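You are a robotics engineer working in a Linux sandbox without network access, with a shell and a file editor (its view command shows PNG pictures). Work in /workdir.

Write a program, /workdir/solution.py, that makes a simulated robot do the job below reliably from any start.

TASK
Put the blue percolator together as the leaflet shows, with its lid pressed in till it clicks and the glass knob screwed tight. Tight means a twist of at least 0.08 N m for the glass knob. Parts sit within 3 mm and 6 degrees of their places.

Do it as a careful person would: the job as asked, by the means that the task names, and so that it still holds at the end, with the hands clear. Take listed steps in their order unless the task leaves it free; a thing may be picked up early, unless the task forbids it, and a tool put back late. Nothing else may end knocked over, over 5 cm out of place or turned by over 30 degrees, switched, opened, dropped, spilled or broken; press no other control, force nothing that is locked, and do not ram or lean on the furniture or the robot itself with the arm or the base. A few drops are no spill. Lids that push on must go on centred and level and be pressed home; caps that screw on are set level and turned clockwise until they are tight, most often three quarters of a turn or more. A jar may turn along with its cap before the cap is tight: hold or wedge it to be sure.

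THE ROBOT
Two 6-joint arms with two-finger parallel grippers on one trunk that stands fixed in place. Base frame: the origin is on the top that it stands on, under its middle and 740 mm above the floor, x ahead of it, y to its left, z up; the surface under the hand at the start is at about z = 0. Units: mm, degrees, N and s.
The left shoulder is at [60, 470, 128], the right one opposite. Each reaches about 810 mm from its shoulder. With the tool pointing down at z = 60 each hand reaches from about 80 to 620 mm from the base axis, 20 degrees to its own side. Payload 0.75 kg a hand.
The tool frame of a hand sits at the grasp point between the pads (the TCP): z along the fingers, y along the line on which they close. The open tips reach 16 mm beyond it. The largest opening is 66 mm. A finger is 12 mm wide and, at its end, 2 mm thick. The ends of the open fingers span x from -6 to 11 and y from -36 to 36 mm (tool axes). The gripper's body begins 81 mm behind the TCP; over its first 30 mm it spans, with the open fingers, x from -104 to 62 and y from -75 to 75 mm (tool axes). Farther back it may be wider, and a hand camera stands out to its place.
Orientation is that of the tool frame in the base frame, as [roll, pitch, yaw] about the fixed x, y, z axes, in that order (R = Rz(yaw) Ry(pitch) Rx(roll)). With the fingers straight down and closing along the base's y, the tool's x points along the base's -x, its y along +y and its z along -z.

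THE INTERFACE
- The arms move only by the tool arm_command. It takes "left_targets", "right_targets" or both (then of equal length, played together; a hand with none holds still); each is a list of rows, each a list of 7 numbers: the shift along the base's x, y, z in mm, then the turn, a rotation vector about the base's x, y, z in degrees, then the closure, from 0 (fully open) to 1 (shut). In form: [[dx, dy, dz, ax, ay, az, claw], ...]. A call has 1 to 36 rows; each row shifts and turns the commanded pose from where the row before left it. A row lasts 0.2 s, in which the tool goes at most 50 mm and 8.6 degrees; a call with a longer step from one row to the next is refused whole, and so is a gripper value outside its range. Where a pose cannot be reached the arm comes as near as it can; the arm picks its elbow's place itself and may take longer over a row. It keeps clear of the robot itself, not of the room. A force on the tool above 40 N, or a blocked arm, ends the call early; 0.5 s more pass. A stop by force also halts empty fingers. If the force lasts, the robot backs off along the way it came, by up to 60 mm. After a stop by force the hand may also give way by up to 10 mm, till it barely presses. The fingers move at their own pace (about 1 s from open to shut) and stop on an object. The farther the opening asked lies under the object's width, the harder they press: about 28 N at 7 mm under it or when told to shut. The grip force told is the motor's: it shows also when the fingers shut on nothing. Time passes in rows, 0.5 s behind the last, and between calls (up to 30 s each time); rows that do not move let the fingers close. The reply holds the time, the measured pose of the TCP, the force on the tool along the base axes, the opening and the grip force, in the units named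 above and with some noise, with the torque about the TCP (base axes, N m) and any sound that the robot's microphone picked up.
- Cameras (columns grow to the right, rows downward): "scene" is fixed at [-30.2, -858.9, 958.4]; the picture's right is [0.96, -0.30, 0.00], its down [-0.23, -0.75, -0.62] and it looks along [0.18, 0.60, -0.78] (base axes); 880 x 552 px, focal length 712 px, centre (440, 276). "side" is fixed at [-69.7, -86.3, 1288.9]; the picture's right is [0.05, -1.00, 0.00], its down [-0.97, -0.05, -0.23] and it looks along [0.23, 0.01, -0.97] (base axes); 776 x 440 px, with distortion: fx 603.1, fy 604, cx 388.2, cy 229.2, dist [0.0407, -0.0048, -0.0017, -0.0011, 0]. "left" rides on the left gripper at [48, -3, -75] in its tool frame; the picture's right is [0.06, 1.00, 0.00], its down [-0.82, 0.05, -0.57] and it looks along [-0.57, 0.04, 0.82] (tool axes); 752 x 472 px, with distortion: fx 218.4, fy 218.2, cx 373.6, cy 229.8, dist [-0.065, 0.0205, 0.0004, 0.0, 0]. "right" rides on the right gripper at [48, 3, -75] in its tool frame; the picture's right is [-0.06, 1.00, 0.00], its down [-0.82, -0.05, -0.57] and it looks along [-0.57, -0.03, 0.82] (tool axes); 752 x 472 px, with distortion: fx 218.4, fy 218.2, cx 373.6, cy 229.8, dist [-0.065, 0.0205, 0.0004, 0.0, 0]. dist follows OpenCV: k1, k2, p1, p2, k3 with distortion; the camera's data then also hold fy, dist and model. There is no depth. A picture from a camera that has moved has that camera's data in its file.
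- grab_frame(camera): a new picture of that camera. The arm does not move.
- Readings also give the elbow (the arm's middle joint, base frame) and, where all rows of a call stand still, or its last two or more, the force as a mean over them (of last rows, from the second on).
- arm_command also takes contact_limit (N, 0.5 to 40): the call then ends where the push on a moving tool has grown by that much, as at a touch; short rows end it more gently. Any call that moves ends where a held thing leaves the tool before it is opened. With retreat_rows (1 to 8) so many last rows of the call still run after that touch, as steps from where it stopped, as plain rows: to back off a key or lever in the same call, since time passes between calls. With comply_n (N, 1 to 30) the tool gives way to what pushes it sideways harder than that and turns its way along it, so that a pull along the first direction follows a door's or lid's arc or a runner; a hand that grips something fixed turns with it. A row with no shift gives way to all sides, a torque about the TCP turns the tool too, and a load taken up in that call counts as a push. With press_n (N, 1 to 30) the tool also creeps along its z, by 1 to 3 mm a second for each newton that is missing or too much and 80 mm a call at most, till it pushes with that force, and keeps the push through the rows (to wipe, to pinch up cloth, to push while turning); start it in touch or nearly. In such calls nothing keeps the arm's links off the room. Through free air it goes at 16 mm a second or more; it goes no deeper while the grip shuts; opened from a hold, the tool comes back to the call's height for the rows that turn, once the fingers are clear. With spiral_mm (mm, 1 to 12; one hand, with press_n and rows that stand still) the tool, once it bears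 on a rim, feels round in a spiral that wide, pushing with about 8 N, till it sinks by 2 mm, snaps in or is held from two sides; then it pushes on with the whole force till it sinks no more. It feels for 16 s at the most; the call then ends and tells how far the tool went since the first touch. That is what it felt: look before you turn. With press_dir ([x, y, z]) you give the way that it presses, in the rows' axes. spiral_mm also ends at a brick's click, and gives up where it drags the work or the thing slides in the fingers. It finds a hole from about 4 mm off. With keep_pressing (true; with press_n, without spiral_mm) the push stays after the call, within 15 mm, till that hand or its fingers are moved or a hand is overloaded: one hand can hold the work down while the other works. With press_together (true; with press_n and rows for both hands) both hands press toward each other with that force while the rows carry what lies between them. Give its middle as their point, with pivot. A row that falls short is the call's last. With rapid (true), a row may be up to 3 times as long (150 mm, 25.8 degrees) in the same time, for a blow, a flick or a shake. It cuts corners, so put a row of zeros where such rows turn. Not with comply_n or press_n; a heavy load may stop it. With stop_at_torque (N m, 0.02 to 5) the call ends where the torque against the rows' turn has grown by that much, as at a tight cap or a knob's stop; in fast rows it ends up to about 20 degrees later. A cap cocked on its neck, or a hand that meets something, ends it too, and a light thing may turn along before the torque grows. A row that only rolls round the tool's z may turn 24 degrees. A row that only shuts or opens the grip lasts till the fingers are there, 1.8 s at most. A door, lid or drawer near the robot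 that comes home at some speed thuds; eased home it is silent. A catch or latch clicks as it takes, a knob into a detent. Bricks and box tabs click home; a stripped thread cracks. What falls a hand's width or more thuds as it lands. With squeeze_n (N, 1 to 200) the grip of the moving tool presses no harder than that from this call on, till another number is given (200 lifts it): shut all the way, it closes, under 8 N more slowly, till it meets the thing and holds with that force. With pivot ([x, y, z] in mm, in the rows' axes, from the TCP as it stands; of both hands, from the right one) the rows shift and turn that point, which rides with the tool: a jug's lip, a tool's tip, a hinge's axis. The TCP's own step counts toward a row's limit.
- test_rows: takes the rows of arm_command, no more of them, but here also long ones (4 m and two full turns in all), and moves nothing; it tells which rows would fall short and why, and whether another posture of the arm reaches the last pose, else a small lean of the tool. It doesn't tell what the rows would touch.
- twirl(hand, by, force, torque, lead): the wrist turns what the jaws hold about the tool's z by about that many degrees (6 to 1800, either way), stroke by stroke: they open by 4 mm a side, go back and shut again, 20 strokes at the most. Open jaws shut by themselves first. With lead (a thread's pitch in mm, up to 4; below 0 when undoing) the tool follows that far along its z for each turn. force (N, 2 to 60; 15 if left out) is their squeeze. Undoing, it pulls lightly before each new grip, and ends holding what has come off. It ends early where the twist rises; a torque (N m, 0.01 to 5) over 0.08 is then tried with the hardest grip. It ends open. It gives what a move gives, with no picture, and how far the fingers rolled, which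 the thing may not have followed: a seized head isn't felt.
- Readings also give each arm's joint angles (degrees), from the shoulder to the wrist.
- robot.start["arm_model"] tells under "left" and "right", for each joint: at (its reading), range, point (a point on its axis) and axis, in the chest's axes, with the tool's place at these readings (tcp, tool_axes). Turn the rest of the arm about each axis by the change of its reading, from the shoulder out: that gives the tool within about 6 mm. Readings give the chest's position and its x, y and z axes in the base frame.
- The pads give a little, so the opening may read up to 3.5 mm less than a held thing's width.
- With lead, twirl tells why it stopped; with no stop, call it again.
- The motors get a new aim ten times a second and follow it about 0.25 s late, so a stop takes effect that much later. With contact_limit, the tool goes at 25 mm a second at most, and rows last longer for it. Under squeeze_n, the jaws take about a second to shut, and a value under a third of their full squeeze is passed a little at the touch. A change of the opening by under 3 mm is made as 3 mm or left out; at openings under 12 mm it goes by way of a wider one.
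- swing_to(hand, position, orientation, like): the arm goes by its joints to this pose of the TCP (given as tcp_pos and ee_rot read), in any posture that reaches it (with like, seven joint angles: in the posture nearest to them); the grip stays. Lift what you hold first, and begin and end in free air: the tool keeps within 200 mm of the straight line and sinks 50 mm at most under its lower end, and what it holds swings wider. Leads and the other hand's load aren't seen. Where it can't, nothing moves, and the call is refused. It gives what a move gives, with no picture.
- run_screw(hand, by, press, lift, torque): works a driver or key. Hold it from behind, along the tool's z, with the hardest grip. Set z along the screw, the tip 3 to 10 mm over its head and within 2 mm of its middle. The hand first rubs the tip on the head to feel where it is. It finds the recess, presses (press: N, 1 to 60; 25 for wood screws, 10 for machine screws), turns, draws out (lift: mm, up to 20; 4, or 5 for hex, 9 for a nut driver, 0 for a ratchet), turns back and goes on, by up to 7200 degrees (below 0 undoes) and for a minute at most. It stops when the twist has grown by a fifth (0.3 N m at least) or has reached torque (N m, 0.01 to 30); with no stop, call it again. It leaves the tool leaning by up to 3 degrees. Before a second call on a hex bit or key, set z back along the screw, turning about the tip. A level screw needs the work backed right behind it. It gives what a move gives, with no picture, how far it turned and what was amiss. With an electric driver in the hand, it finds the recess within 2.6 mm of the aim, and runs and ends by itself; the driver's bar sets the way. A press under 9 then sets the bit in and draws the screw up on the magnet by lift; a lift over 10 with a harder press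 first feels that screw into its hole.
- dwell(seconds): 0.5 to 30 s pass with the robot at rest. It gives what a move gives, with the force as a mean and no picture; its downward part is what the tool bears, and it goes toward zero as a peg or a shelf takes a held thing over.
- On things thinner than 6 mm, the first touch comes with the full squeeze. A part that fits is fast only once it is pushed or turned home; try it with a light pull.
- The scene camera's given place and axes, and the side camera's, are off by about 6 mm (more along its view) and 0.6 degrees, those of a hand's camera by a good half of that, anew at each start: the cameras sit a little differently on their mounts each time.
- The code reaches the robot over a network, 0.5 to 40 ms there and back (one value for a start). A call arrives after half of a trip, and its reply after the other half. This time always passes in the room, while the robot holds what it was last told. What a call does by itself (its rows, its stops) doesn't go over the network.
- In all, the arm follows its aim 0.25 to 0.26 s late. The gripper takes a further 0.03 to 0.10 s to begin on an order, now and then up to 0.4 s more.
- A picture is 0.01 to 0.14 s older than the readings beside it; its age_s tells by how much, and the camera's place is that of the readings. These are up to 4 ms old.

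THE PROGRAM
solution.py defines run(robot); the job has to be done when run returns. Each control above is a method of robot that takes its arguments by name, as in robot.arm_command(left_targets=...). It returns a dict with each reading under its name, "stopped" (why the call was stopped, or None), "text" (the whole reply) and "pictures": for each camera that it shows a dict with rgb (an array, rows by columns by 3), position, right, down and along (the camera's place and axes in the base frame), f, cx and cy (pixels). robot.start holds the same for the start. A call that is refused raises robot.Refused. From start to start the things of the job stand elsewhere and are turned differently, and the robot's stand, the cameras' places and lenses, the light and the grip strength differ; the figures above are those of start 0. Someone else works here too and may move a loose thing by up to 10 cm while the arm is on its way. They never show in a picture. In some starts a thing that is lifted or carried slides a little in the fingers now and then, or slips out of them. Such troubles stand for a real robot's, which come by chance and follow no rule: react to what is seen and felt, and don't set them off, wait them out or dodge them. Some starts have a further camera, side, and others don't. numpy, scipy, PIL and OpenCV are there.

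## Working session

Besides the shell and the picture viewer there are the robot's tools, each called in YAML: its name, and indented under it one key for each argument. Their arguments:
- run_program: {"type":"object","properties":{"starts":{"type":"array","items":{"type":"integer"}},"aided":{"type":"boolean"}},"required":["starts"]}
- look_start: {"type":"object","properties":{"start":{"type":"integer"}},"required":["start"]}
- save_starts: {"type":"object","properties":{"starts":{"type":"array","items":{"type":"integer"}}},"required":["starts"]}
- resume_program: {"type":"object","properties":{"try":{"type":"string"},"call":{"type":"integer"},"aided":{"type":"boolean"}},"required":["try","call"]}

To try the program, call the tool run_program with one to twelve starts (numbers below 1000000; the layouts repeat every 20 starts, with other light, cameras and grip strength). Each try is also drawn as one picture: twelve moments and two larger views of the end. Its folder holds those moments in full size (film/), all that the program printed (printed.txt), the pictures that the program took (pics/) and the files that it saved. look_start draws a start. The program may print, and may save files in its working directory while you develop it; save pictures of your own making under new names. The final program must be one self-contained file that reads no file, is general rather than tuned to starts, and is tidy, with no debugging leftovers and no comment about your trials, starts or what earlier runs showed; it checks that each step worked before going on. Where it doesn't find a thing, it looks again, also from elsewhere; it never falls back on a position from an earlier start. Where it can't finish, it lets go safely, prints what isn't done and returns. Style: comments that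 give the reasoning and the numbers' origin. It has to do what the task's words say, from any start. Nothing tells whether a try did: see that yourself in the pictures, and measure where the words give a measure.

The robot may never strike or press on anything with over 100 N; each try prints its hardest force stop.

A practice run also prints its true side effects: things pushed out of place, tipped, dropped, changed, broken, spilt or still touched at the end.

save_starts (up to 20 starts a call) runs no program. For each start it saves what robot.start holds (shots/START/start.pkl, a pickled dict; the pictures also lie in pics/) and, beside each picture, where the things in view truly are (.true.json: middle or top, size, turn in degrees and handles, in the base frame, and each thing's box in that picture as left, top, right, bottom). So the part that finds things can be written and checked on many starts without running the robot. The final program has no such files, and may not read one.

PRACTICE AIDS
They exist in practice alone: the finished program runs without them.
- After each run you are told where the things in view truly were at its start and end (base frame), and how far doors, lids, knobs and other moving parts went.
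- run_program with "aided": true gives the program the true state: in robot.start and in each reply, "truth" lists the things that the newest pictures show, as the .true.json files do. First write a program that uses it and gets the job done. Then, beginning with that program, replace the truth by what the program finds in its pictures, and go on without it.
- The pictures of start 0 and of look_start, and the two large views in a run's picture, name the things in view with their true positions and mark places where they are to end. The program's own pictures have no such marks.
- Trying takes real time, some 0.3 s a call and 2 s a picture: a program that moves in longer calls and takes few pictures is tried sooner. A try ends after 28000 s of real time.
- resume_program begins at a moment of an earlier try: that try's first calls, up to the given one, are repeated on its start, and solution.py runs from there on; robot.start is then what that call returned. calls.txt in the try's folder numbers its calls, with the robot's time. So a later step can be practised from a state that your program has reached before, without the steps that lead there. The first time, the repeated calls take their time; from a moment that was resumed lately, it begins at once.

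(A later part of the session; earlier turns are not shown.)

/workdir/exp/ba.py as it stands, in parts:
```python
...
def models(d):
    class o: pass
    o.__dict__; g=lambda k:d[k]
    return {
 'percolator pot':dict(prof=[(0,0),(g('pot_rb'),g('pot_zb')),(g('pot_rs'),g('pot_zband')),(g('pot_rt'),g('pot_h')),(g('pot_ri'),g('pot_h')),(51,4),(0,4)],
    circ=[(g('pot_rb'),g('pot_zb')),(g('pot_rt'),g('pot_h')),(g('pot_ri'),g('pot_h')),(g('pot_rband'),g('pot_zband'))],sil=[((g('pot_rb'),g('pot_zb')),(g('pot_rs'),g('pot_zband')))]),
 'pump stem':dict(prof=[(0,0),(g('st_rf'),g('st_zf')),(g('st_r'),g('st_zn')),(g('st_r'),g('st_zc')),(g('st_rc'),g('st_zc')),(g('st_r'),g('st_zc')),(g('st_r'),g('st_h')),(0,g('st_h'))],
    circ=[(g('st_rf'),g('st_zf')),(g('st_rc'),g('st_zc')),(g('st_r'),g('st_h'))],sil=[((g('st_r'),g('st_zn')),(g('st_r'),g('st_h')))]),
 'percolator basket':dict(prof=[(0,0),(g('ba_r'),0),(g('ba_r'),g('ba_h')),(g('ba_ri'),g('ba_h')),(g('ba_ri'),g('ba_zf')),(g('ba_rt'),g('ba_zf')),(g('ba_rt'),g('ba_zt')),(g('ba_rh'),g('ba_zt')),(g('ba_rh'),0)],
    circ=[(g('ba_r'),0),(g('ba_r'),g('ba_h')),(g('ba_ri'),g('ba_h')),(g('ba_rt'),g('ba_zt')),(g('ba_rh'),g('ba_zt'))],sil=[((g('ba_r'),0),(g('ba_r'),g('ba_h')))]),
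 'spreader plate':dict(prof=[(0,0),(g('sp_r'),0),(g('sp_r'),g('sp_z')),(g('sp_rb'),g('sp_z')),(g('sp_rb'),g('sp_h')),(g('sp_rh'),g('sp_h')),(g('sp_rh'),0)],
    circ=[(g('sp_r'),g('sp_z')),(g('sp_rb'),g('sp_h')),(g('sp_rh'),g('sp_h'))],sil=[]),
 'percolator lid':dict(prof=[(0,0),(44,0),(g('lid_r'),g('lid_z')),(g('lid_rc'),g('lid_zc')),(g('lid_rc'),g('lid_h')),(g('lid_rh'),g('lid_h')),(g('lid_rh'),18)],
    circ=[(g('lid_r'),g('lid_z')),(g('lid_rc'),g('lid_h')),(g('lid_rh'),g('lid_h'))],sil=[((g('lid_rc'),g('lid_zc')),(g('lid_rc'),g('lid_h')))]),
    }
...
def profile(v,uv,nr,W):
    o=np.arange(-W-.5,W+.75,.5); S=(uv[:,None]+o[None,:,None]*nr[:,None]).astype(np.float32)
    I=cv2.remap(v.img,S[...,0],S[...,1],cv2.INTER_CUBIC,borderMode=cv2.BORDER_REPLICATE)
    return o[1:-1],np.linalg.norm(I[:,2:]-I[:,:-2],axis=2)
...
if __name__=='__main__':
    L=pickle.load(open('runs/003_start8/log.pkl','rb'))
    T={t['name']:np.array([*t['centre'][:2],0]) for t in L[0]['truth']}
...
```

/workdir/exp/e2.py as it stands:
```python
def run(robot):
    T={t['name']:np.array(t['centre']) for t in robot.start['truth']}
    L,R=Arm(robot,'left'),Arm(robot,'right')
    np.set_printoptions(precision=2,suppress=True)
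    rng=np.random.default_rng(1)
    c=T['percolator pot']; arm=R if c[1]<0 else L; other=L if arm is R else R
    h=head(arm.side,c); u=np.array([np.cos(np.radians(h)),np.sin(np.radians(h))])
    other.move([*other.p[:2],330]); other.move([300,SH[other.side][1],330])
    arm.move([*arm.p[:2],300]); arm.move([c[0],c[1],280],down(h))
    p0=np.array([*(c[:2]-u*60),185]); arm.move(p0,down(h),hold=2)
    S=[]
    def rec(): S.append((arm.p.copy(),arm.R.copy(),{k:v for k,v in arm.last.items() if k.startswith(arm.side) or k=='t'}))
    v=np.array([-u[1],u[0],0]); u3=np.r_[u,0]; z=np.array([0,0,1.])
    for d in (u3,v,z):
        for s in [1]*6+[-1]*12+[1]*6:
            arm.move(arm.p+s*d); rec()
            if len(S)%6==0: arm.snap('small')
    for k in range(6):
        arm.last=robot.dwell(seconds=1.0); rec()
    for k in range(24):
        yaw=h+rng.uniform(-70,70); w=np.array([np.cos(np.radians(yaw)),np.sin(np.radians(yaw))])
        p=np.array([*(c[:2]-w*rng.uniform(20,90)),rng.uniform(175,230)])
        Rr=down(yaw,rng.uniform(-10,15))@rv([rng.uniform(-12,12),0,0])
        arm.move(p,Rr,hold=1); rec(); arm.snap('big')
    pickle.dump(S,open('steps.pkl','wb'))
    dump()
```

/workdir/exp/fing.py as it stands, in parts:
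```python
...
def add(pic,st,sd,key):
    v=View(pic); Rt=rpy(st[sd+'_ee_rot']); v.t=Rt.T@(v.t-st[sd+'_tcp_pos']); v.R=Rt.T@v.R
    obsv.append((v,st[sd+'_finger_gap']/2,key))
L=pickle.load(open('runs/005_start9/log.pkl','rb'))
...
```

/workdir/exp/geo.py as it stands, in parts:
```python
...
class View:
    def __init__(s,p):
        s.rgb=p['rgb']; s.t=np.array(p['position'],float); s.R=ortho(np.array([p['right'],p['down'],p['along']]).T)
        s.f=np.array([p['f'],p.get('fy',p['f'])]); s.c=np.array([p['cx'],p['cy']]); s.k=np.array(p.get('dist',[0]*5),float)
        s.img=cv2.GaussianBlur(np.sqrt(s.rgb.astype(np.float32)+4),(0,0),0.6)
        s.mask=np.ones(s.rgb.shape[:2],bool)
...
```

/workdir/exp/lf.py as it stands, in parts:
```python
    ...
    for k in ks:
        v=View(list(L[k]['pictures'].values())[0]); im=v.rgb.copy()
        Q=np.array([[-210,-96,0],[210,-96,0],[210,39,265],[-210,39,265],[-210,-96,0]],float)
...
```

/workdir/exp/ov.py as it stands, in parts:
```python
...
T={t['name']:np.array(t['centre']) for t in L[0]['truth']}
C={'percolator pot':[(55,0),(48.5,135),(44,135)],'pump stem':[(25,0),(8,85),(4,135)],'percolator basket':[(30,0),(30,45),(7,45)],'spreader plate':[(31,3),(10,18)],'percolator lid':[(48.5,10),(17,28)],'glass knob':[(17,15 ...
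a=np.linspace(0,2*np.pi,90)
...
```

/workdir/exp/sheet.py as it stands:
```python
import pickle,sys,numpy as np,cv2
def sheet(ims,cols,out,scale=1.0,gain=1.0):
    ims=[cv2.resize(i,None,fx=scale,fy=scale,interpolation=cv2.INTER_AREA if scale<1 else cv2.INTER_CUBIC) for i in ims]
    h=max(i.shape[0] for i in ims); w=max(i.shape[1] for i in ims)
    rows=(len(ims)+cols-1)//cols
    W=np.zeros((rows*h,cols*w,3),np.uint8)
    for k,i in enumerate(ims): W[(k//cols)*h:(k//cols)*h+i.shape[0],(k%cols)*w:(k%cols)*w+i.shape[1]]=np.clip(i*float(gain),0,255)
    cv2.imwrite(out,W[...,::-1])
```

View /workdir/tmp/a.png

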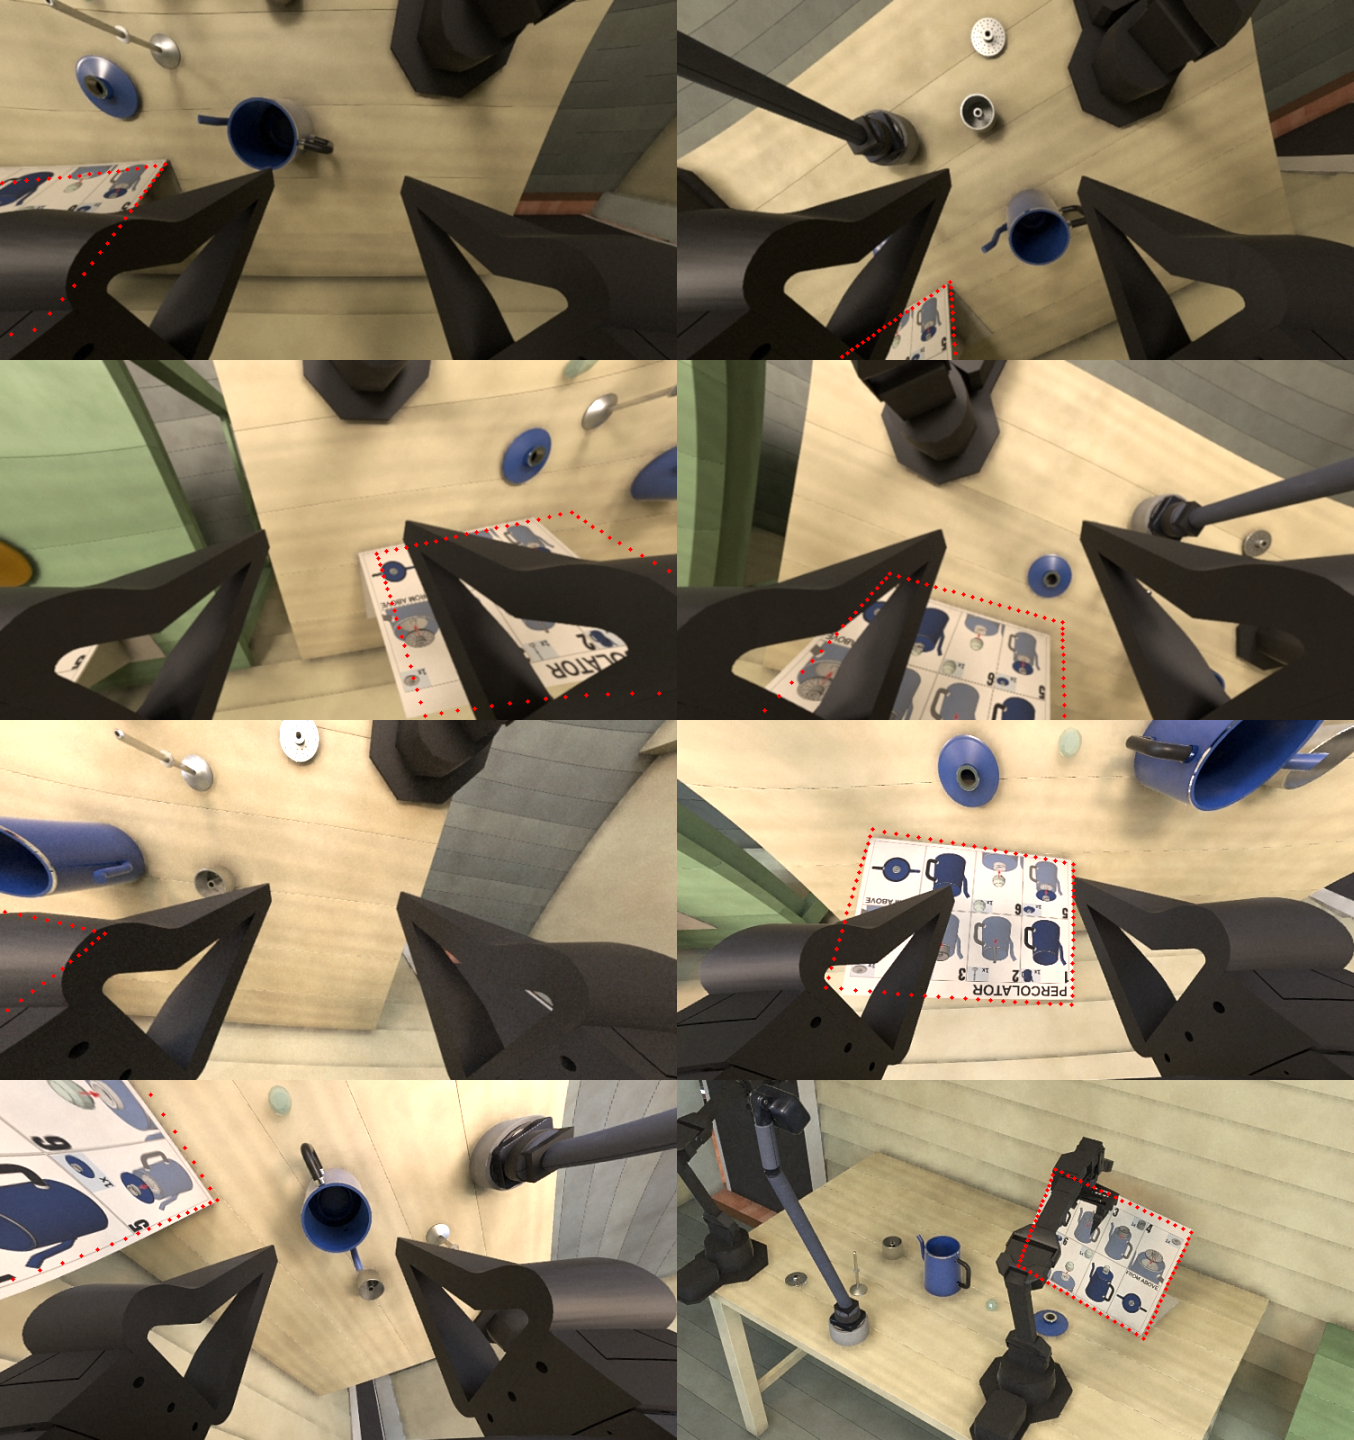

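```bash
cd /workdir; mkdir -p src
cat > src/a_base.py <<'EOF'
"""Puts the blue percolator together: stem, basket, spreader plate, lid, glass knob.

The bores of basket and plate clear the stem by about half a millimetre, while the arms'
readings are off by millimetres and degrees. So every picture of a hand camera is matched
with the outlines of the round parts, and one Kalman filter learns from the matches both
where the parts are and how each arm's readings err. All moves are aimed with what it learnt.

Units: mm, degrees, N. A pose is a 4 x 4 matrix, in the base frame unless said otherwise.
"""
import itertools

import cv2
import numpy as np


class Failed(Exception):
    """A step can't be finished."""


# ---------------------------------------------------------------- geometry

UP = np.array([0.0, 0.0, 1.0])
norm = np.linalg.norm


def turn(v):
    """The matrix of a rotation vector."""
    return cv2.Rodrigues(np.radians(np.array(v, float)))[0]


def turn_of(R):
    """The rotation vector of a matrix (cv2.Rodrigues rounds small turns to zero)."""
    v = np.array([R[2, 1] - R[1, 2], R[0, 2] - R[2, 0], R[1, 0] - R[0, 1]]) / 2
    sin, cos = norm(v), (np.trace(R) - 1) / 2
    if cos < -0.99:
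        return np.degrees(cv2.Rodrigues(np.ascontiguousarray(R))[0].ravel())
    return np.degrees(v * (np.arctan2(sin, cos) / sin if sin > 1e-12 else 1.0))


def pose(place=(0, 0, 0), R=None):
    T = np.eye(4)
    T[:3, 3] = place
    if R is not None:
        T[:3, :3] = R
    return T


def nudged(T, d):
    """T shifted by d[:3] and turned about its own origin by d[3:], both in the outer axes."""
    return pose(T[:3, 3] + d[:3], turn(d[3:]) @ T[:3, :3])


def gap_between(A, B):
    """The d for which nudged(A, d) is B."""
    return np.r_[B[:3, 3] - A[:3, 3], turn_of(B[:3, :3] @ A[:3, :3].T)]


def shifted(T, x=0.0, y=0.0, z=0.0):
    return pose(T[:3, 3] + [x, y, z], T[:3, :3])


def inverse(T):
    return pose(-T[:3, 3] @ T[:3, :3], T[:3, :3].T)


def carried(T, points):
    return np.asarray(points, float) @ T[:3, :3].T + T[:3, 3]


def way(heading):
    return np.array([np.cos(np.radians(heading)), np.sin(np.radians(heading)), 0.0])


def heading_of(v):
    return float(np.degrees(np.arctan2(v[1], v[0])))


def lean_of(T):
    """How far the z axis of T is from pointing up."""
    return float(np.degrees(np.arccos(np.clip(T[2, 2], -1, 1))))


def downward(heading, tilt=0.0):
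    """The tool pointing down, its camera looking along heading; tilt swings the fingers ahead."""
    return turn([0, 0, heading]) @ turn([0, -tilt, 0]) @ np.diag([-1.0, 1.0, -1.0])


def nearest_rotation(M):
    u, _, v = np.linalg.svd(M)
    return u @ v


# ---------------------------------------------------------------- the parts

class Shape:
    """A part that is round about its z axis, with its foot at z = 0.

    profile: its section as (r, z) corners; rings: the corners that show as sharp edges;
    flanks: stretches of the section whose silhouette shows.
    """

    def __init__(self, profile, rings, flanks=()):
        self.profile = np.array(profile, float)
        self.rings, self.flanks = rings, flanks
        self.radius, self.height = self.profile.max(0)

    def outline(self, eye):
        """Points and tangents of the edges that are seen from eye (all in the part's frame)."""
        points, tangents = [], []
        for r, z in self.rings:
            a = np.linspace(0, 2 * np.pi, int(20 + 1.4 * r), endpoint=False)
            points.append(np.c_[r * np.cos(a), r * np.sin(a), np.full(len(a), z)])
            tangents.append(np.c_[-np.sin(a), np.cos(a), np.zeros(len(a))])
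        for (r0, z0), (r1, z1) in self.flanks:
            slope = (r1 - r0) / (z1 - z0)
            grazing = (r0 + slope * (eye[2] - z0)) / max(np.hypot(eye[0], eye[1]), 1e-6)
            z = np.linspace(z0, z1, int(4 + (z1 - z0) / 5))[1:-1]
            r = r0 + slope * (z - z0)
            for sign in (1, -1) if abs(grazing) < 0.97 else ():
                a = np.arctan2(eye[1], eye[0]) + sign * np.arccos(grazing)
                points.append(np.c_[r * np.cos(a), r * np.sin(a), z])
                tangents.append(np.tile([slope * np.cos(a), slope * np.sin(a), 1], (len(z), 1)))
        points, tangents = np.vstack(points), np.vstack(tangents)
        seen = ~self.hides(points, eye)
        return points[seen], tangents[seen]

    def hides(self, points, eye, swell=-0.05):
        """Which points lie behind this part's surface, taken swell mm wider, as seen from eye."""
        length = norm(eye - points, axis=1)
        x, y, z = points.T
        dx, dy, dz = (eye - points).T / length
        hit = np.zeros(len(points), bool)
        with np.errstate(divide="ignore", invalid="ignore"):
            for (r0, z0), (r1, z1) in zip(self.profile, self.profile[1:]):
                if z0 == z1:
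                    t = (z0 - z) / dz
                    r = np.hypot(x + t * dx, y + t * dy)
                    hit |= (t > 0.8) & (t < length) & (r > min(r0, r1)) & (r < max(r0, r1) + swell)
                    continue
                slope = (r1 - r0) / (z1 - z0)
                r, dr = r0 + swell + slope * (z - z0), slope * dz
                a, b, c = dx * dx + dy * dy - dr * dr, x * dx + y * dy - r * dr, x * x + y * y - r * r
                root = np.sqrt(b * b - a * c)
                for t in ((-b - root) / a, (-b + root) / a):
                    hit |= (t > 0.8) & (t < length) & ((z + t * dz - z0) * (z + t * dz - z1) < 0)
        return hit


# Overall sizes are the parts' own; the other figures were measured in close pictures.
SHAPES = {
    "pot": Shape([(0, 0), (55, 0), (55, 3), (47.4, 135), (43.8, 135), (51, 4), (0, 4)],
                 [(55, 3), (47.5, 135), (43.8, 135)], [((55, 3), (47.2, 128))]),
    "stem": Shape([(0, 0), (25, 0), (25, 3), (4, 16), (4, 71), (8.8, 71), (8.8, 74.6), (4, 74.6),
                   (4, 135), (0, 135)],
                  [(25, 3), (8.8, 74.6), (4, 135)], [((4, 18), (4, 70)), ((4, 77), (4, 134))]),
    "basket": Shape([(4.6, 0), (30, 0), (30, 45), (27.4, 45), (27.4, 2), (7.5, 2), (7.5, 40),
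                     (4.6, 40), (4.6, 0)],
                    [(30, 0), (30, 45), (27.4, 45), (7.5, 40), (4.6, 40)], [((30, 0), (30, 45))]),
    "plate": Shape([(4.7, 0), (31, 0), (31, 3), (10, 4), (10, 18), (4.7, 18), (4.7, 0)],
                   [(31, 3), (10, 18), (4.7, 18)]),
    "lid": Shape([(0, 0), (43.3, 0), (43.3, 6), (48.5, 6), (48.5, 8), (16.8, 20), (16.8, 28),
                  (11.75, 28), (11.75, 18)],
                 [(48.5, 7.8), (16.8, 28), (11.75, 28)]),
    "knob": Shape([(0, 0), (11, 0), (11, 7), (16.7, 12), (16.7, 21), (10, 30), (0, 30)],
                  [(11, 0), (16.7, 12), (16.7, 21), (10, 30)], [((16.7, 12), (16.7, 21))]),
}


class Fingers:
    """The two fingers in the tool frame, measured in the hand cameras' pictures."""

    # Straight edges of one finger's silhouette: from, to, number of points. y counts from the pad.
    EDGES = [((5.0, 0.0, 16.55), (0.6, -0.05, 16.5), 5),
             ((-2.05, 0.28, 13.0), (-23.6, 6.25, -46.1), 24),
             ((9.56, 3.54, 13.1), (14.9, 14.9, -13.6), 16)]
    # Corners of two hulls that cover a finger in the picture: its blade and its root.
    HULLS = [[(10.3, 0, 16.5), (-0.8, 0, 16.5), (9, 2.5, 16.5), (-27, 7, -53), (19, 24, -34),
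              (20, 5, -40), (-20, 24, -60)],
             [(24, 5, -38), (22, 30, -37), (22, 90, -37), (30, 90, -70), (-27, 7, -53), (-5, 7, -90),
              (-5, 90, -90)]]

    def __init__(self, gap):
        self.sides = [lambda p, s=s: (np.array(p, float) + [0, gap / 2, 0]) * [1, s, 1] for s in (1, -1)]

    def outline(self, eye):
        lines = [(side(a), side(b), n) for side in self.sides for a, b, n in self.EDGES]
        return (np.vstack([np.linspace(a, b, n) for a, b, n in lines]),
                np.vstack([np.tile(b - a, (n, 1)) for a, b, n in lines]))

    def hulls(self):
        return [side(hull) for side in self.sides for hull in self.HULLS]


# ---------------------------------------------------------------- the arms' kinematics

# From robot.start["arm_model"]: the shoulders, the elbow's offset and the links' lengths.
SHOULDER = {"left": np.array([60.0, 470.0, 128.0]), "right": np.array([60.0, -470.0, 128.0])}
ELBOW_OFFSET, UPPER_ARM, FOREARM, HAND = 59.55, 300.0, 300.0, 199.8

# What the readings miss, as standard deviations: the joints' zeros (the wrist's err most), the
# shoulder's place and tilt, three link lengths, three sags, the camera's place and turn on its mount.
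ARM_ERRORS = np.array([1.0, 1.0, 1.2, 2.5, 1.8, 2.5, 2.0, 2.0, 2.0, 0.6, 0.6, 1.0, 1.0, 0.8,
                       0.5, 0.4, 0.3, 3.5, 3.0, 4.0, 0.3, 0.3, 0.3])
MOUNT = slice(17, 23)


def joints_for(side, tool):
    """The six joint angles, elbow up, that put the tool there."""
    wrist = tool[:3, 3] - HAND * tool[:3, 2] - SHOULDER[side]
    upper, span = np.hypot(ELBOW_OFFSET, UPPER_ARM), norm(wrist)
    crook = np.arctan2(ELBOW_OFFSET, UPPER_ARM)
    bend = np.arccos(np.clip((span**2 - upper**2 - FOREARM**2) / (2 * upper * FOREARM), -1, 1))
    rise = np.arccos(np.clip((span**2 + upper**2 - FOREARM**2) / (2 * span * upper), -1, 1))
    q = np.degrees([np.arctan2(wrist[1], wrist[0]),
                    np.arctan2(np.hypot(*wrist[:2]), wrist[2]) - rise - crook, bend + crook])
    M = (turn([0, 0, q[0]]) @ turn([0, q[1] + q[2], 0])).T @ tool[:3, :3]
    return np.r_[q, np.degrees([np.arctan2(M[1, 2], M[0, 2]), np.arccos(np.clip(M[2, 2], -1, 1)),
                                np.arctan2(M[2, 1], -M[2, 0])])]


def tool_at(side, q, e=np.zeros(len(ARM_ERRORS))):
    """The tool's pose at joint angles q, for an arm with the errors e."""
    upper, fore, hand = np.sin(np.radians([q[1] + 11, q[1] + q[2], q[1] + q[2] + q[4]]))
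    q = q + e[:6] + [0, e[14] * (upper + fore), e[15] * fore, 0, e[16] * hand, 0]
    R = turn([e[9], e[10], 0]) @ turn([0, 0, q[0]]) @ turn([0, q[1], 0])
    place = SHOULDER[side] + e[6:9] + R @ [ELBOW_OFFSET, 0, UPPER_ARM + e[11]]
    R = R @ turn([0, q[2], 0])
    place = place + R[:, 2] * (FOREARM + e[12])
    R = R @ turn([0, 0, q[3]]) @ turn([0, q[4], 0]) @ turn([0, 0, q[5]])
    return pose(place + R[:, 2] * (HAND + e[13]), R)


def in_reach(side, tool, spare=0.0):
    """Whether the arm gets there, short of full stretch and some degrees inside its joints' ranges."""
    q = joints_for(side, tool)
    span = norm(tool[:3, 3] - HAND * tool[:3, 2] - SHOULDER[side])
    return (span < 598 - spare and abs(q[0]) < 165 and -95 < q[1] < 66 and q[2] < 170
            and abs(q[3]) < 80 and 15 < q[4] < 121 and abs(q[5]) < 160)


def read_pose(reply, side):
    roll, pitch, yaw = reply[side + "_ee_rot"]
    return pose(reply[side + "_tcp_pos"], turn([0, 0, yaw]) @ turn([0, pitch, 0]) @ turn([roll, 0, 0]))


EOF
cat > src/b_vision.py <<'EOF'
# ---------------------------------------------------------------- pictures

def camera_pose(picture):
    axes = np.array([picture["right"], picture["down"], picture["along"]], float).T
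    return pose(picture["position"], nearest_rotation(axes))


def edge_field(image, floor):
    """Edge strength (0 to 1) and direction at each pixel, as the cosine and sine of twice its angle.

    Doubling the angle makes light-to-dark and dark-to-light alike, which polished metal needs,
    and lets clutter average to nothing. Slopes under floor count little.
    """
    gx = cv2.Sobel(image, cv2.CV_32F, 1, 0, scale=1 / 8)
    gy = cv2.Sobel(image, cv2.CV_32F, 0, 1, scale=1 / 8)
    xx, yy, xy = (cv2.transform(g, np.ones((1, 3))) for g in (gx * gx, gy * gy, gx * gy))
    scale = floor**2 + cv2.dilate(xx + yy, np.ones((3, 3)))
    return cv2.merge([(xx - yy) / scale, 2 * xy / scale])


def sample(image, pixels, how=cv2.INTER_LINEAR):
    return cv2.remap(image, np.asarray(pixels, np.float32), None, how)


class Shot:
    """One picture. Of a hand camera, it also keeps the arm's joint angles and the fingers' gap."""

    def __init__(self, picture, side=None, mount=None, gap=66.0):
        self.side, self.mount, self.gap = side, mount, gap
        self.rgb = np.asarray(picture["rgb"])[..., :3]
        self.told = camera_pose(picture)
        self.focus = np.array([picture["f"], picture.get("fy", picture["f"])], float)
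        self.middle = np.array([picture["cx"], picture["cy"]], float)
        self.lens = np.array(picture.get("dist", np.zeros(5)), float)
        if side:
            self.joints = joints_for(side, self.told @ inverse(mount))
        # The root evens out the grain between the pot's dark inside and the bright table.
        self.image = cv2.GaussianBlur(np.sqrt(self.rgb.astype(np.float32) + 4), (0, 0), 0.6)
        slopes = norm(self.image[:170:3, 2::3] - self.image[:170:3, :-2:3], axis=2) / 2
        self.floor = max(0.1, 2.5 * float(np.median(slopes)))
        self.edges = edge_field(self.image, self.floor)
        self.free = np.ones(self.rgb.shape[:2], np.uint8)

    def pixels(self, points):
        """Where points of the camera's frame show; those behind it land outside the picture."""
        x, y = (points[..., i] / np.maximum(points[..., 2], 1e-3) for i in (0, 1))
        k1, k2, p1, p2, k3 = self.lens
        r = np.minimum(x * x + y * y, 6.0)
        gain = 1 + r * (k1 + r * (k2 + r * k3))
        bent = [x * gain + 2 * p1 * x * y + p2 * (r + 2 * x * x),
                y * gain + 2 * p2 * x * y + p1 * (r + 2 * y * y)]
        return np.clip(np.stack(bent, -1) * self.focus + self.middle, -3000, 3000)

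    def cover(self, corners, margin=3):
        """Marks the picture of a convex body (corners in the camera's frame) as of no use."""
        a, b = np.triu_indices(len(corners), 1)
        points = np.linspace(corners[a], corners[b], 12).reshape(-1, 3)
        points = points[points[:, 2] > 0.3 * norm(points[:, :2], axis=1)]
        if len(points) > 2:
            hull = cv2.convexHull(np.round(self.pixels(points)).astype(np.int32))
            cv2.fillConvexPoly(self.free, hull, 0)
            cv2.polylines(self.free, [hull], True, 0, 2 * margin)

    def is_free(self, pixels):
        return sample(self.free, pixels.reshape(-1, 1, 2), cv2.INTER_NEAREST).ravel() > 0


class Match:
    """An outline fitted to a picture.

    The part is expected at `seen_at` (camera frame) nudged by `mean`, with covariance `spread`.
    The result is the nudge `shift`, its covariance `cov`, the `share` of the outline that
    lies on an edge of the picture, and the `count` of outline points that were in view.
    """

    def __init__(self, shot, shape, seen_at, mean, spread, in_view):
        self.shot, self.shape, self.seen_at, self.in_view = shot, shape, seen_at, in_view
        self.mean, self.spread, self.firmness = mean, spread, np.linalg.inv(spread)
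        self.shift, self.cov, self.share, self.count, self.worth = mean, spread, 0.0, 0, -np.inf
        for start in self.search():
            self.refine(start)

    def project(self, shift):
        """The outline's pixels, their normals, and how the pixels move with the nudge."""
        T = nudged(self.seen_at, shift)
        points, tangents = self.shape.outline(inverse(T)[:3, 3])
        points, tangents = carried(T, points), tangents @ T[:3, :3].T
        pixels = self.shot.pixels(points)
        keep = self.in_view(points, pixels)
        points, tangents, pixels = points[keep], tangents[keep], pixels[keep]
        slope = np.stack([self.shot.pixels(points + d) - pixels for d in 0.01 * np.eye(3)], -1) / 0.01
        along = np.einsum("nij,nj->ni", slope, tangents)
        normals = along[:, ::-1] * [-1, 1] / np.maximum(norm(along, axis=1), 1e-9)[:, None]
        swing = np.stack([np.cross(axis, points - T[:3, 3]) for axis in np.radians(np.eye(3))], -1)
        return pixels, normals, np.concatenate([slope, slope @ swing], -1)

    def search(self):
        """Starts for refine: random nudges, in narrowing rounds on ever sharper edge fields."""
        pixels, _, slope = self.project(self.mean)
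        if len(pixels) < 12:
            return []
        root = np.linalg.cholesky(self.spread)
        reach = np.sqrt(((slope @ root) ** 2).sum((1, 2)).mean())
        dice = np.random.default_rng(0)
        starts, width = [self.mean], 1.4
        while reach * width > 0.8:
            blur = max(0.6, reach * width / 9)
            field = cv2.GaussianBlur(self.shot.edges, (0, 0), blur)
            found = []
            for start in starts:
                pixels, normals, slope = self.project(start)
                if len(pixels) < 12:
                    continue
                steps = dice.normal(size=(2400 // len(starts), 6)) @ root.T * width
                steps[0] = 0
                values = sample(field, pixels + np.einsum("nij,kj->kni", slope, steps, optimize=True))
                doubled = np.c_[normals[:, 0] ** 2 - normals[:, 1] ** 2, 2 * normals.prod(1)]
                off = start + steps - self.mean
                cost = ((off @ self.firmness) * off).sum(1)
                scores = (values * doubled).sum(2).mean(1) * (1 - np.minimum(cost / 150, 0.5))
                found += [(scores[k], start + steps[k]) for k in np.argsort(-scores)[:30]]
            # Rival starts are kept apart, since a rim's inner edge also fits its outer one.
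            starts = []
            for _, shift in sorted(found, key=lambda f: -f[0]):
                if len(starts) < 4 and all(np.sqrt(((slope @ (shift - s)) ** 2).sum(1).mean()) > 2.5 * blur
                                           for s in starts):
                    starts.append(shift)
            width /= 2.5
            if not starts:
                break
        return starts

    def offsets(self, pixels, normals, window):
        """Along each normal, the offset of the likeliest edge in the window, and its weight."""
        steps = np.arange(-window - 1.5, window + 1.6, 0.5)
        lines = pixels[:, None] + steps[:, None] * normals[:, None]
        tangents = 0.8 * normals[:, None, ::-1] * [-1, 1]
        values = sum(sample(self.shot.image, lines + k * tangents, cv2.INTER_CUBIC) for k in (-1, 0, 1)) / 3
        rise = norm(values[:, 2:] - values[:, :-2], axis=2)
        left, mid, right = rise[:, :-2], rise[:, 1:-1], rise[:, 2:]
        place = steps[2:-2] + 0.25 * (left - right) / np.minimum(left - 2 * mid + right, -1e-6)
        strength = mid**2 / (mid**2 + (2 * self.shot.floor) ** 2) * ((mid > left) & (mid >= right))
        best = (strength * np.exp(-np.minimum((place / window) ** 2, 20) * 1.5)).argmax(1)
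        rows = np.arange(len(pixels))
        return np.clip(place[rows, best], -9, 9), strength[rows, best]

    def refine(self, shift):
        """Robust least squares on the edges' offsets; keeps the result if it is the best so far."""
        for window in (3.0, 2.0, 2.0, 1.5, 1.5, 1.5):
            pixels, normals, slope = self.project(shift)
            if len(pixels) < 12:
                return
            offsets, strength = self.offsets(pixels, normals, window)
            rows = np.einsum("ni,nij->nj", normals, slope)
            # Neighbours on an edge err alike, so all count as 25 free points good to 0.3 px.
            weight = strength / (1 + (3.5 * offsets / window) ** 2) * min(1, 25 / len(pixels)) / 0.3**2
            cov = np.linalg.inv(self.firmness + (rows.T * weight) @ rows)
            shift = shift + cov @ (rows.T @ (weight * offsets) - self.firmness @ (shift - self.mean))
        doubled = np.c_[normals[:, 0] ** 2 - normals[:, 1] ** 2, 2 * normals.prod(1)]
        aligned = (sample(self.shot.edges, pixels[:, None])[:, 0] * doubled).sum(1)
        share = float(np.mean(np.exp(-(offsets / 0.9) ** 2) * np.clip(aligned / 0.6, 0, 1) * (strength > 0)))
        surprise = float((shift - self.mean) @ self.firmness @ (shift - self.mean))
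        if share - surprise / 250 > self.worth:
            self.shift, self.cov, self.share, self.count = shift, cov, share, len(pixels)
            self.surprise, self.worth = surprise, share - surprise / 250


# ---------------------------------------------------------------- what the robot believes

class World:
    """One Kalman filter over both arms' errors and the poses of the parts.

    A part's six numbers nudge its `anchor`: a pose in the base frame, or in the tool frame
    of its `holder`.
    """

    def __init__(self):
        sizes = {"left": len(ARM_ERRORS), "right": len(ARM_ERRORS), **dict.fromkeys(SHAPES, 6)}
        ends = np.cumsum(list(sizes.values()))
        self.slots = {name: np.arange(end - sizes[name], end) for name, end in zip(sizes, ends)}
        self.x = np.zeros(ends[-1])
        self.P = np.diag(np.r_[ARM_ERRORS, ARM_ERRORS, np.ones(6 * len(SHAPES))] ** 2)
        self.anchor, self.holder = {}, {}

    def put(self, name, T, sd, holder=None):
        """Starts a part's estimate anew at T, with these standard deviations."""
        slot = self.slots[name]
        self.x[slot], self.P[slot], self.P[:, slot] = 0, 0, 0
        self.P[slot, slot] = np.square(sd)
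        self.anchor[name], self.holder[name] = T, holder

    def doubt(self, name, sd):
        """Widens the estimate of a part, or of an arm's errors."""
        self.P[self.slots[name], self.slots[name]] += np.square(sd)

    def forget(self, name):
        self.anchor.pop(name, None)
        self.holder.pop(name, None)

    def where(self, name, x=None):
        """A part's pose, in the tool frame if it is held."""
        return nudged(self.anchor[name], (self.x if x is None else x)[self.slots[name]])

    def true_tool(self, side, read):
        return tool_at(side, joints_for(side, read), self.x[self.slots[side]])

    def reading_for(self, side, tool):
        """What the arm reads when its tool truly is at this pose."""
        read = tool
        for _ in range(4):
            read = nudged(read, gap_between(self.true_tool(side, read), tool))
        return read

    def seen_from(self, shot, name=None, x=None):
        """A part's pose in the camera's frame; "tool" gives the tool's, no name the base's."""
        if not shot.side:
            return inverse(shot.told)
        x = self.x if x is None else x
        errors = x[self.slots[shot.side]]
        T = inverse(nudged(shot.mount, errors[MOUNT]))
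        if name == "tool":
            return T
        if self.holder.get(name) != shot.side:
            T = T @ inverse(tool_at(shot.side, shot.joints, errors))
        return T if name is None else T @ self.where(name, x)

    def mask_fingers(self, shot):
        shot.free[:] = 1
        shot.free[:4] = shot.free[:, :4] = shot.free[:, -4:] = 0
        shot.free[405:] = 0  # the gripper's body fills the rows below
        for hull in Fingers(shot.gap).hulls():
            shot.cover(carried(self.seen_from(shot, "tool"), hull))

    def unhidden(self, shot, name):
        """A test of points (camera frame) for being hidden by the fingers or by another part."""
        others = [(SHAPES[n], inverse(self.seen_from(shot, n))) for n in self.anchor
                  if n != name and self.holder[n] in (None, shot.side)]

        def in_view(points, pixels):
            keep = shot.is_free(pixels) if len(points) else np.zeros(0, bool)
            for shape, T in others:
                near = carried(T, points)
                # Only a part whose bounding ball some ray meets is worth the full test.
                ray = (near - T[:3, 3]) / norm(points, axis=1)[:, None]
                miss = norm(np.cross(ray, UP * shape.height / 2 - T[:3, 3]), axis=1)
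                if (miss < np.hypot(shape.radius, shape.height / 2) + 2).any():
                    keep &= ~(shape.hides(near, T[:3, 3], 1.0) | shape.hides(near, T[:3, 3], -1.0))
            return keep
        return in_view

    def match(self, shot, name):
        """Fits a part ("tool": the fingers) to a shot. Nothing is learnt until `accept`."""
        if name == "tool":
            shape, in_view = Fingers(shot.gap), lambda points, pixels: np.ones(len(points), bool)
        else:
            shape, in_view = SHAPES[name], self.unhidden(shot, name)
        used = np.r_[self.slots[shot.side], self.slots.get(name, [])].astype(int)
        # The readings' own noise and what the error model leaves over, as a nudge of the camera.
        noise = np.diag([0.03] * 3 + [0.01] * 3 if name == "tool" or self.holder[name]
                        else [0.18] * 3 + [0.05] * 3) ** 2
        x, last = self.x, None
        for _ in range(3):
            T = self.seen_from(shot, name, x)
            A = np.zeros((6, len(x)))
            for i in used:
                A[:, i] = gap_between(T, self.seen_from(shot, name, x + 0.01 * (np.arange(len(x)) == i))) / 0.01
            lever = np.eye(6)
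            lever[:3, 3:] = np.radians(np.cross(np.eye(3), T[:3, 3]).T)
            spread = A @ self.P @ A.T + lever @ noise @ lever.T
            found = Match(shot, shape, T, A @ (self.x - x), spread, in_view,
                          None if last is None else gap_between(T, last))
            gain = self.P @ A.T @ found.firmness
            x = self.x + gain @ (found.shift - found.mean)
            last = nudged(T, found.shift)
            # The error model is linear only over small corrections: after a large one, once more.
            if found.count == 0 or (norm(found.shift[:3]) < 3 and norm(found.shift[3:]) < 1):
                break
        found.x, found.P = x, self.P - gain @ (spread - found.cov) @ gain.T
        return found

    def accept(self, found):
        self.x, self.P = found.x, (found.P + found.P.T) / 2


EOF
python3 - <<'EOF'
import re
p='/workdir/src/b_vision.py'; s=open(p).read()
s=s.replace("def __init__(self, shot, shape, seen_at, mean, spread, in_view):","def __init__(self, shot, shape, seen_at, mean, spread, in_view, start=None):")
s=s.replace("""        for start in self.search():
            self.refine(start)
""","""        self.surprise = 0.0
        for shift in self.search() if start is None else [start]:
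            self.refine(shift)
""")
open(p,'w').write(s)
EOF
mkdir -p dev; cat > dev/off.py <<'EOF'
# offline helpers
import sys,glob,pickle,time,os
os.environ.setdefault('OMP_NUM_THREADS','1'); os.environ.setdefault('OPENBLAS_NUM_THREADS','1')
sys.path.insert(0,'/workdir/exp')
exec(compile(''.join(open(f).read() for f in sorted(glob.glob('/workdir/src/*.py'))),'all_src','exec'))
from sheet import sheet
np.set_printoptions(precision=2,suppress=True,linewidth=200)
NAMES={'percolator pot':'pot','pump stem':'stem','percolator basket':'basket','spreader plate':'plate','percolator lid':'lid','glass knob':'knob','leaflet':'leaflet'}
def load(run):
    L=pickle.load(open(f'/workdir/runs/{run}/log.pkl','rb')); M={}
    for sd in ('left','right'):
        A=[inverse(read_pose(l['state'],sd))@camera_pose(l['pictures'][sd]) for l in L if sd in l['pictures']]
        if A: A=np.mean(A,0); M[sd]=pose(A[:3,3],nearest_rotation(A[:3,:3]))
    S=[]
    for l in L:
        c=list(l['pictures'])[0]
        s=Shot(l['pictures'][c],c,M[c],l['state'][c+'_finger_gap']) if c in M else Shot(l['pictures'][c]); s.tag=l['tag']; S.append(s)
    T={NAMES[t['name']]:t for l in L for t in l.get('truth',[])}
    return S,T
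def draw(shot,ms,crop=None,zoom=3,gam=.7,mask=False):
    im=((shot.rgb/255)**gam*255).astype(np.uint8)
    if mask: im[shot.free==0]=im[shot.free==0]//2+np.array([0,60,0],np.uint8)
    P=[m.project(m.shift)[0] for m in ms]
    if crop is None and sum(map(len,P)):
        A=np.vstack(P); c=(A.min(0)+A.max(0))/2; h=max(np.ptp(A,axis=0).max()/2+8,24); crop=(c[0]-h,c[1]-h,2*h,2*h); zoom=200/h
    if crop is None: crop=(176,0,400,400); zoom=1
    x0,y0,w,h=crop
    out=cv2.warpAffine(im,np.array([[zoom,0,-x0*zoom],[0,zoom,-y0*zoom]],float),(int(round(w*zoom)),int(round(h*zoom))),flags=cv2.INTER_CUBIC)
    for p in P:
        for q in p: cv2.circle(out,tuple(np.round((q-[x0,y0])*zoom*16).astype(int)),16,(255,0,0),-1,cv2.LINE_AA,4)
    return out
def label(im,t):
    cv2.putText(im,t,(4,16),0,.5,(0,0,0),3); cv2.putText(im,t,(4,16),0,.5,(255,255,0),1); return im
EOF
cat > dev/t1.py <<'EOF'
exec(open('/workdir/dev/off.py').read())
S,T=load('003_start8'); W=World(); out=[]
for n in SHAPES: W.put(n,pose([*T[n]['centre'][:2],0]),[10,10,.05,.02,.02,.01])
for i,s in enumerate(S):
    t0=time.time(); m=W.match(s,'tool'); 
    if m.share>.5 and i in(0,1,15,16): W.accept(m)
    W.mask_fingers(s); txt='%d fing %.2f'%(i,m.share)
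    for n in SHAPES:
        if norm(W.seen_from(s,n)[:3,3])>380: continue
        m=W.match(s,n)
        if m.count>40:
            txt+=' | %s %.2f n%d s%.0f'%(n,m.share,m.count,m.surprise)
            if m.share>.35: W.accept(m)
            if n in s.tag and i in (3,5,7,8,9,10,12,13,14,17,19,21,22,23,24,27): out.append(label(draw(s,[m],mask=True),'%d %.2f'%(i,m.share)))
    print(txt,'%.2fs'%(time.time()-t0))
for n in SHAPES: print(n,W.x[W.slots[n]][:2])
for n in ('left','right'): print(W.x[W.slots[n]])
sheet(out,4,'tmp/a.png')
EOF
python3 dev/t1.py
```

```text
0 fing 0.93 | basket 0.56 n156 s1 | plate 0.59 n123 s3 0.29s
1 fing 0.97 | stem 0.73 n52 s4 | basket 0.68 n218 s8 | plate 0.51 n123 s4 0.15s
2 fing 0.97 | basket 0.67 n218 s1 | plate 0.52 n103 s1 0.08s
3 fing 0.97 | basket 0.73 n219 s1 0.10s
4 fing 0.98 | stem 0.53 n105 s5 | basket 0.68 n226 s13 | plate 0.42 n116 s2 0.08s
5 fing 0.98 | stem 0.65 n83 s0 | basket 0.61 n226 s21 | plate 0.57 n41 s1 0.10s
6 fing 0.98 | stem 0.60 n79 s5 | basket 0.82 n219 s17 | plate 0.59 n123 s3 0.09s
7 fing 0.99 | plate 0.43 n123 s1 0.11s
8 fing 0.99 | plate 0.42 n123 s1 0.07s
9 fing 0.99 | plate 0.43 n122 s4 0.06s
10 fing 0.99 | plate 0.37 n115 s2 0.09s
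11 fing 0.98 | stem 0.51 n131 s2 | basket 0.74 n221 s7 | plate 0.51 n108 s1 0.08s
12 fing 0.98 | stem 0.53 n132 s2 | basket 0.76 n200 s6 | plate 0.47 n78 s1 0.08s
13 fing 0.99 | stem 0.65 n147 s2 | basket 0.79 n225 s2 | plate 0.51 n123 s1 0.08s
14 fing 0.89 | stem 0.46 n126 s6 | basket 0.81 n152 s7 0.10s
15 fing 0.99 | lid 0.74 n166 s1 0.24s
16 fing 0.99 | lid 0.75 n163 s1 0.12s
17 fing 0.98 | lid 0.72 n153 s1 0.08s
18 fing 0.99 | lid 0.89 n166 s4 0.13s
19 fing 0.99 | lid 0.76 n136 s2 0.05s
20 fing 0.99 | knob 0.43 n101 s0 0.06s
21 fing 0.99 | knob 0.36 n101 s1 0.04s
22 fing 1.00 | knob 0.41 n101 s5 0.05s
23 fing 0.92 | lid 0.61 n110 s5 | knob 0.37 n104 s19 0.07s
24 fing 0.92 | lid 0.52 n72 s2 | knob 0.33 n103 s9 0.05s
25 fing 0.98 | pot 0.92 n190 s1 0.08s
26 fing 0.98 | pot 0.93 n180 s2 | lid 0.90 n102 s2 0.06s
27 fing 0.92 | pot 0.95 n155 s2 | lid 0.83 n76 s0 0.08s
28 fing 0.98 | pot 0.90 n213 s2 | lid 0.88 n166 s1 0.06s
29 fing 0.95 | pot 0.61 n214 s2 | lid 0.87 n143 s2 0.06s
30 fing 0.98 | pot 0.89 n167 s0 | lid 0.85 n166 s0 0.06s
pot [ 2.89 -2.79]
stem [-1.55 -1.73]
basket [-1.55 -3.04]
plate [-1.59 -2.02]
lid [ 3.73 -4.03]
knob [ 1.82 -3.28]
[ 0.15 -0.09 -0.14 -0.8   0.31 -0.25  0.19  0.27  0.01 -0.54 -0.45  0.95  2.5  -0.51  0.45  0.47  0.15  2.74  0.04  0.27 -0.19 -0.04  0.17]
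[ 0.2   0.41  0.09 -2.12 -0.99 -0.92 -0.34  0.4   0.76 -0.2  -0.4   0.42  0.1  -0.18  0.06  0.   -0.03 -0.43  0.3  -7.43 -0.28 -0.2   0.18]
```

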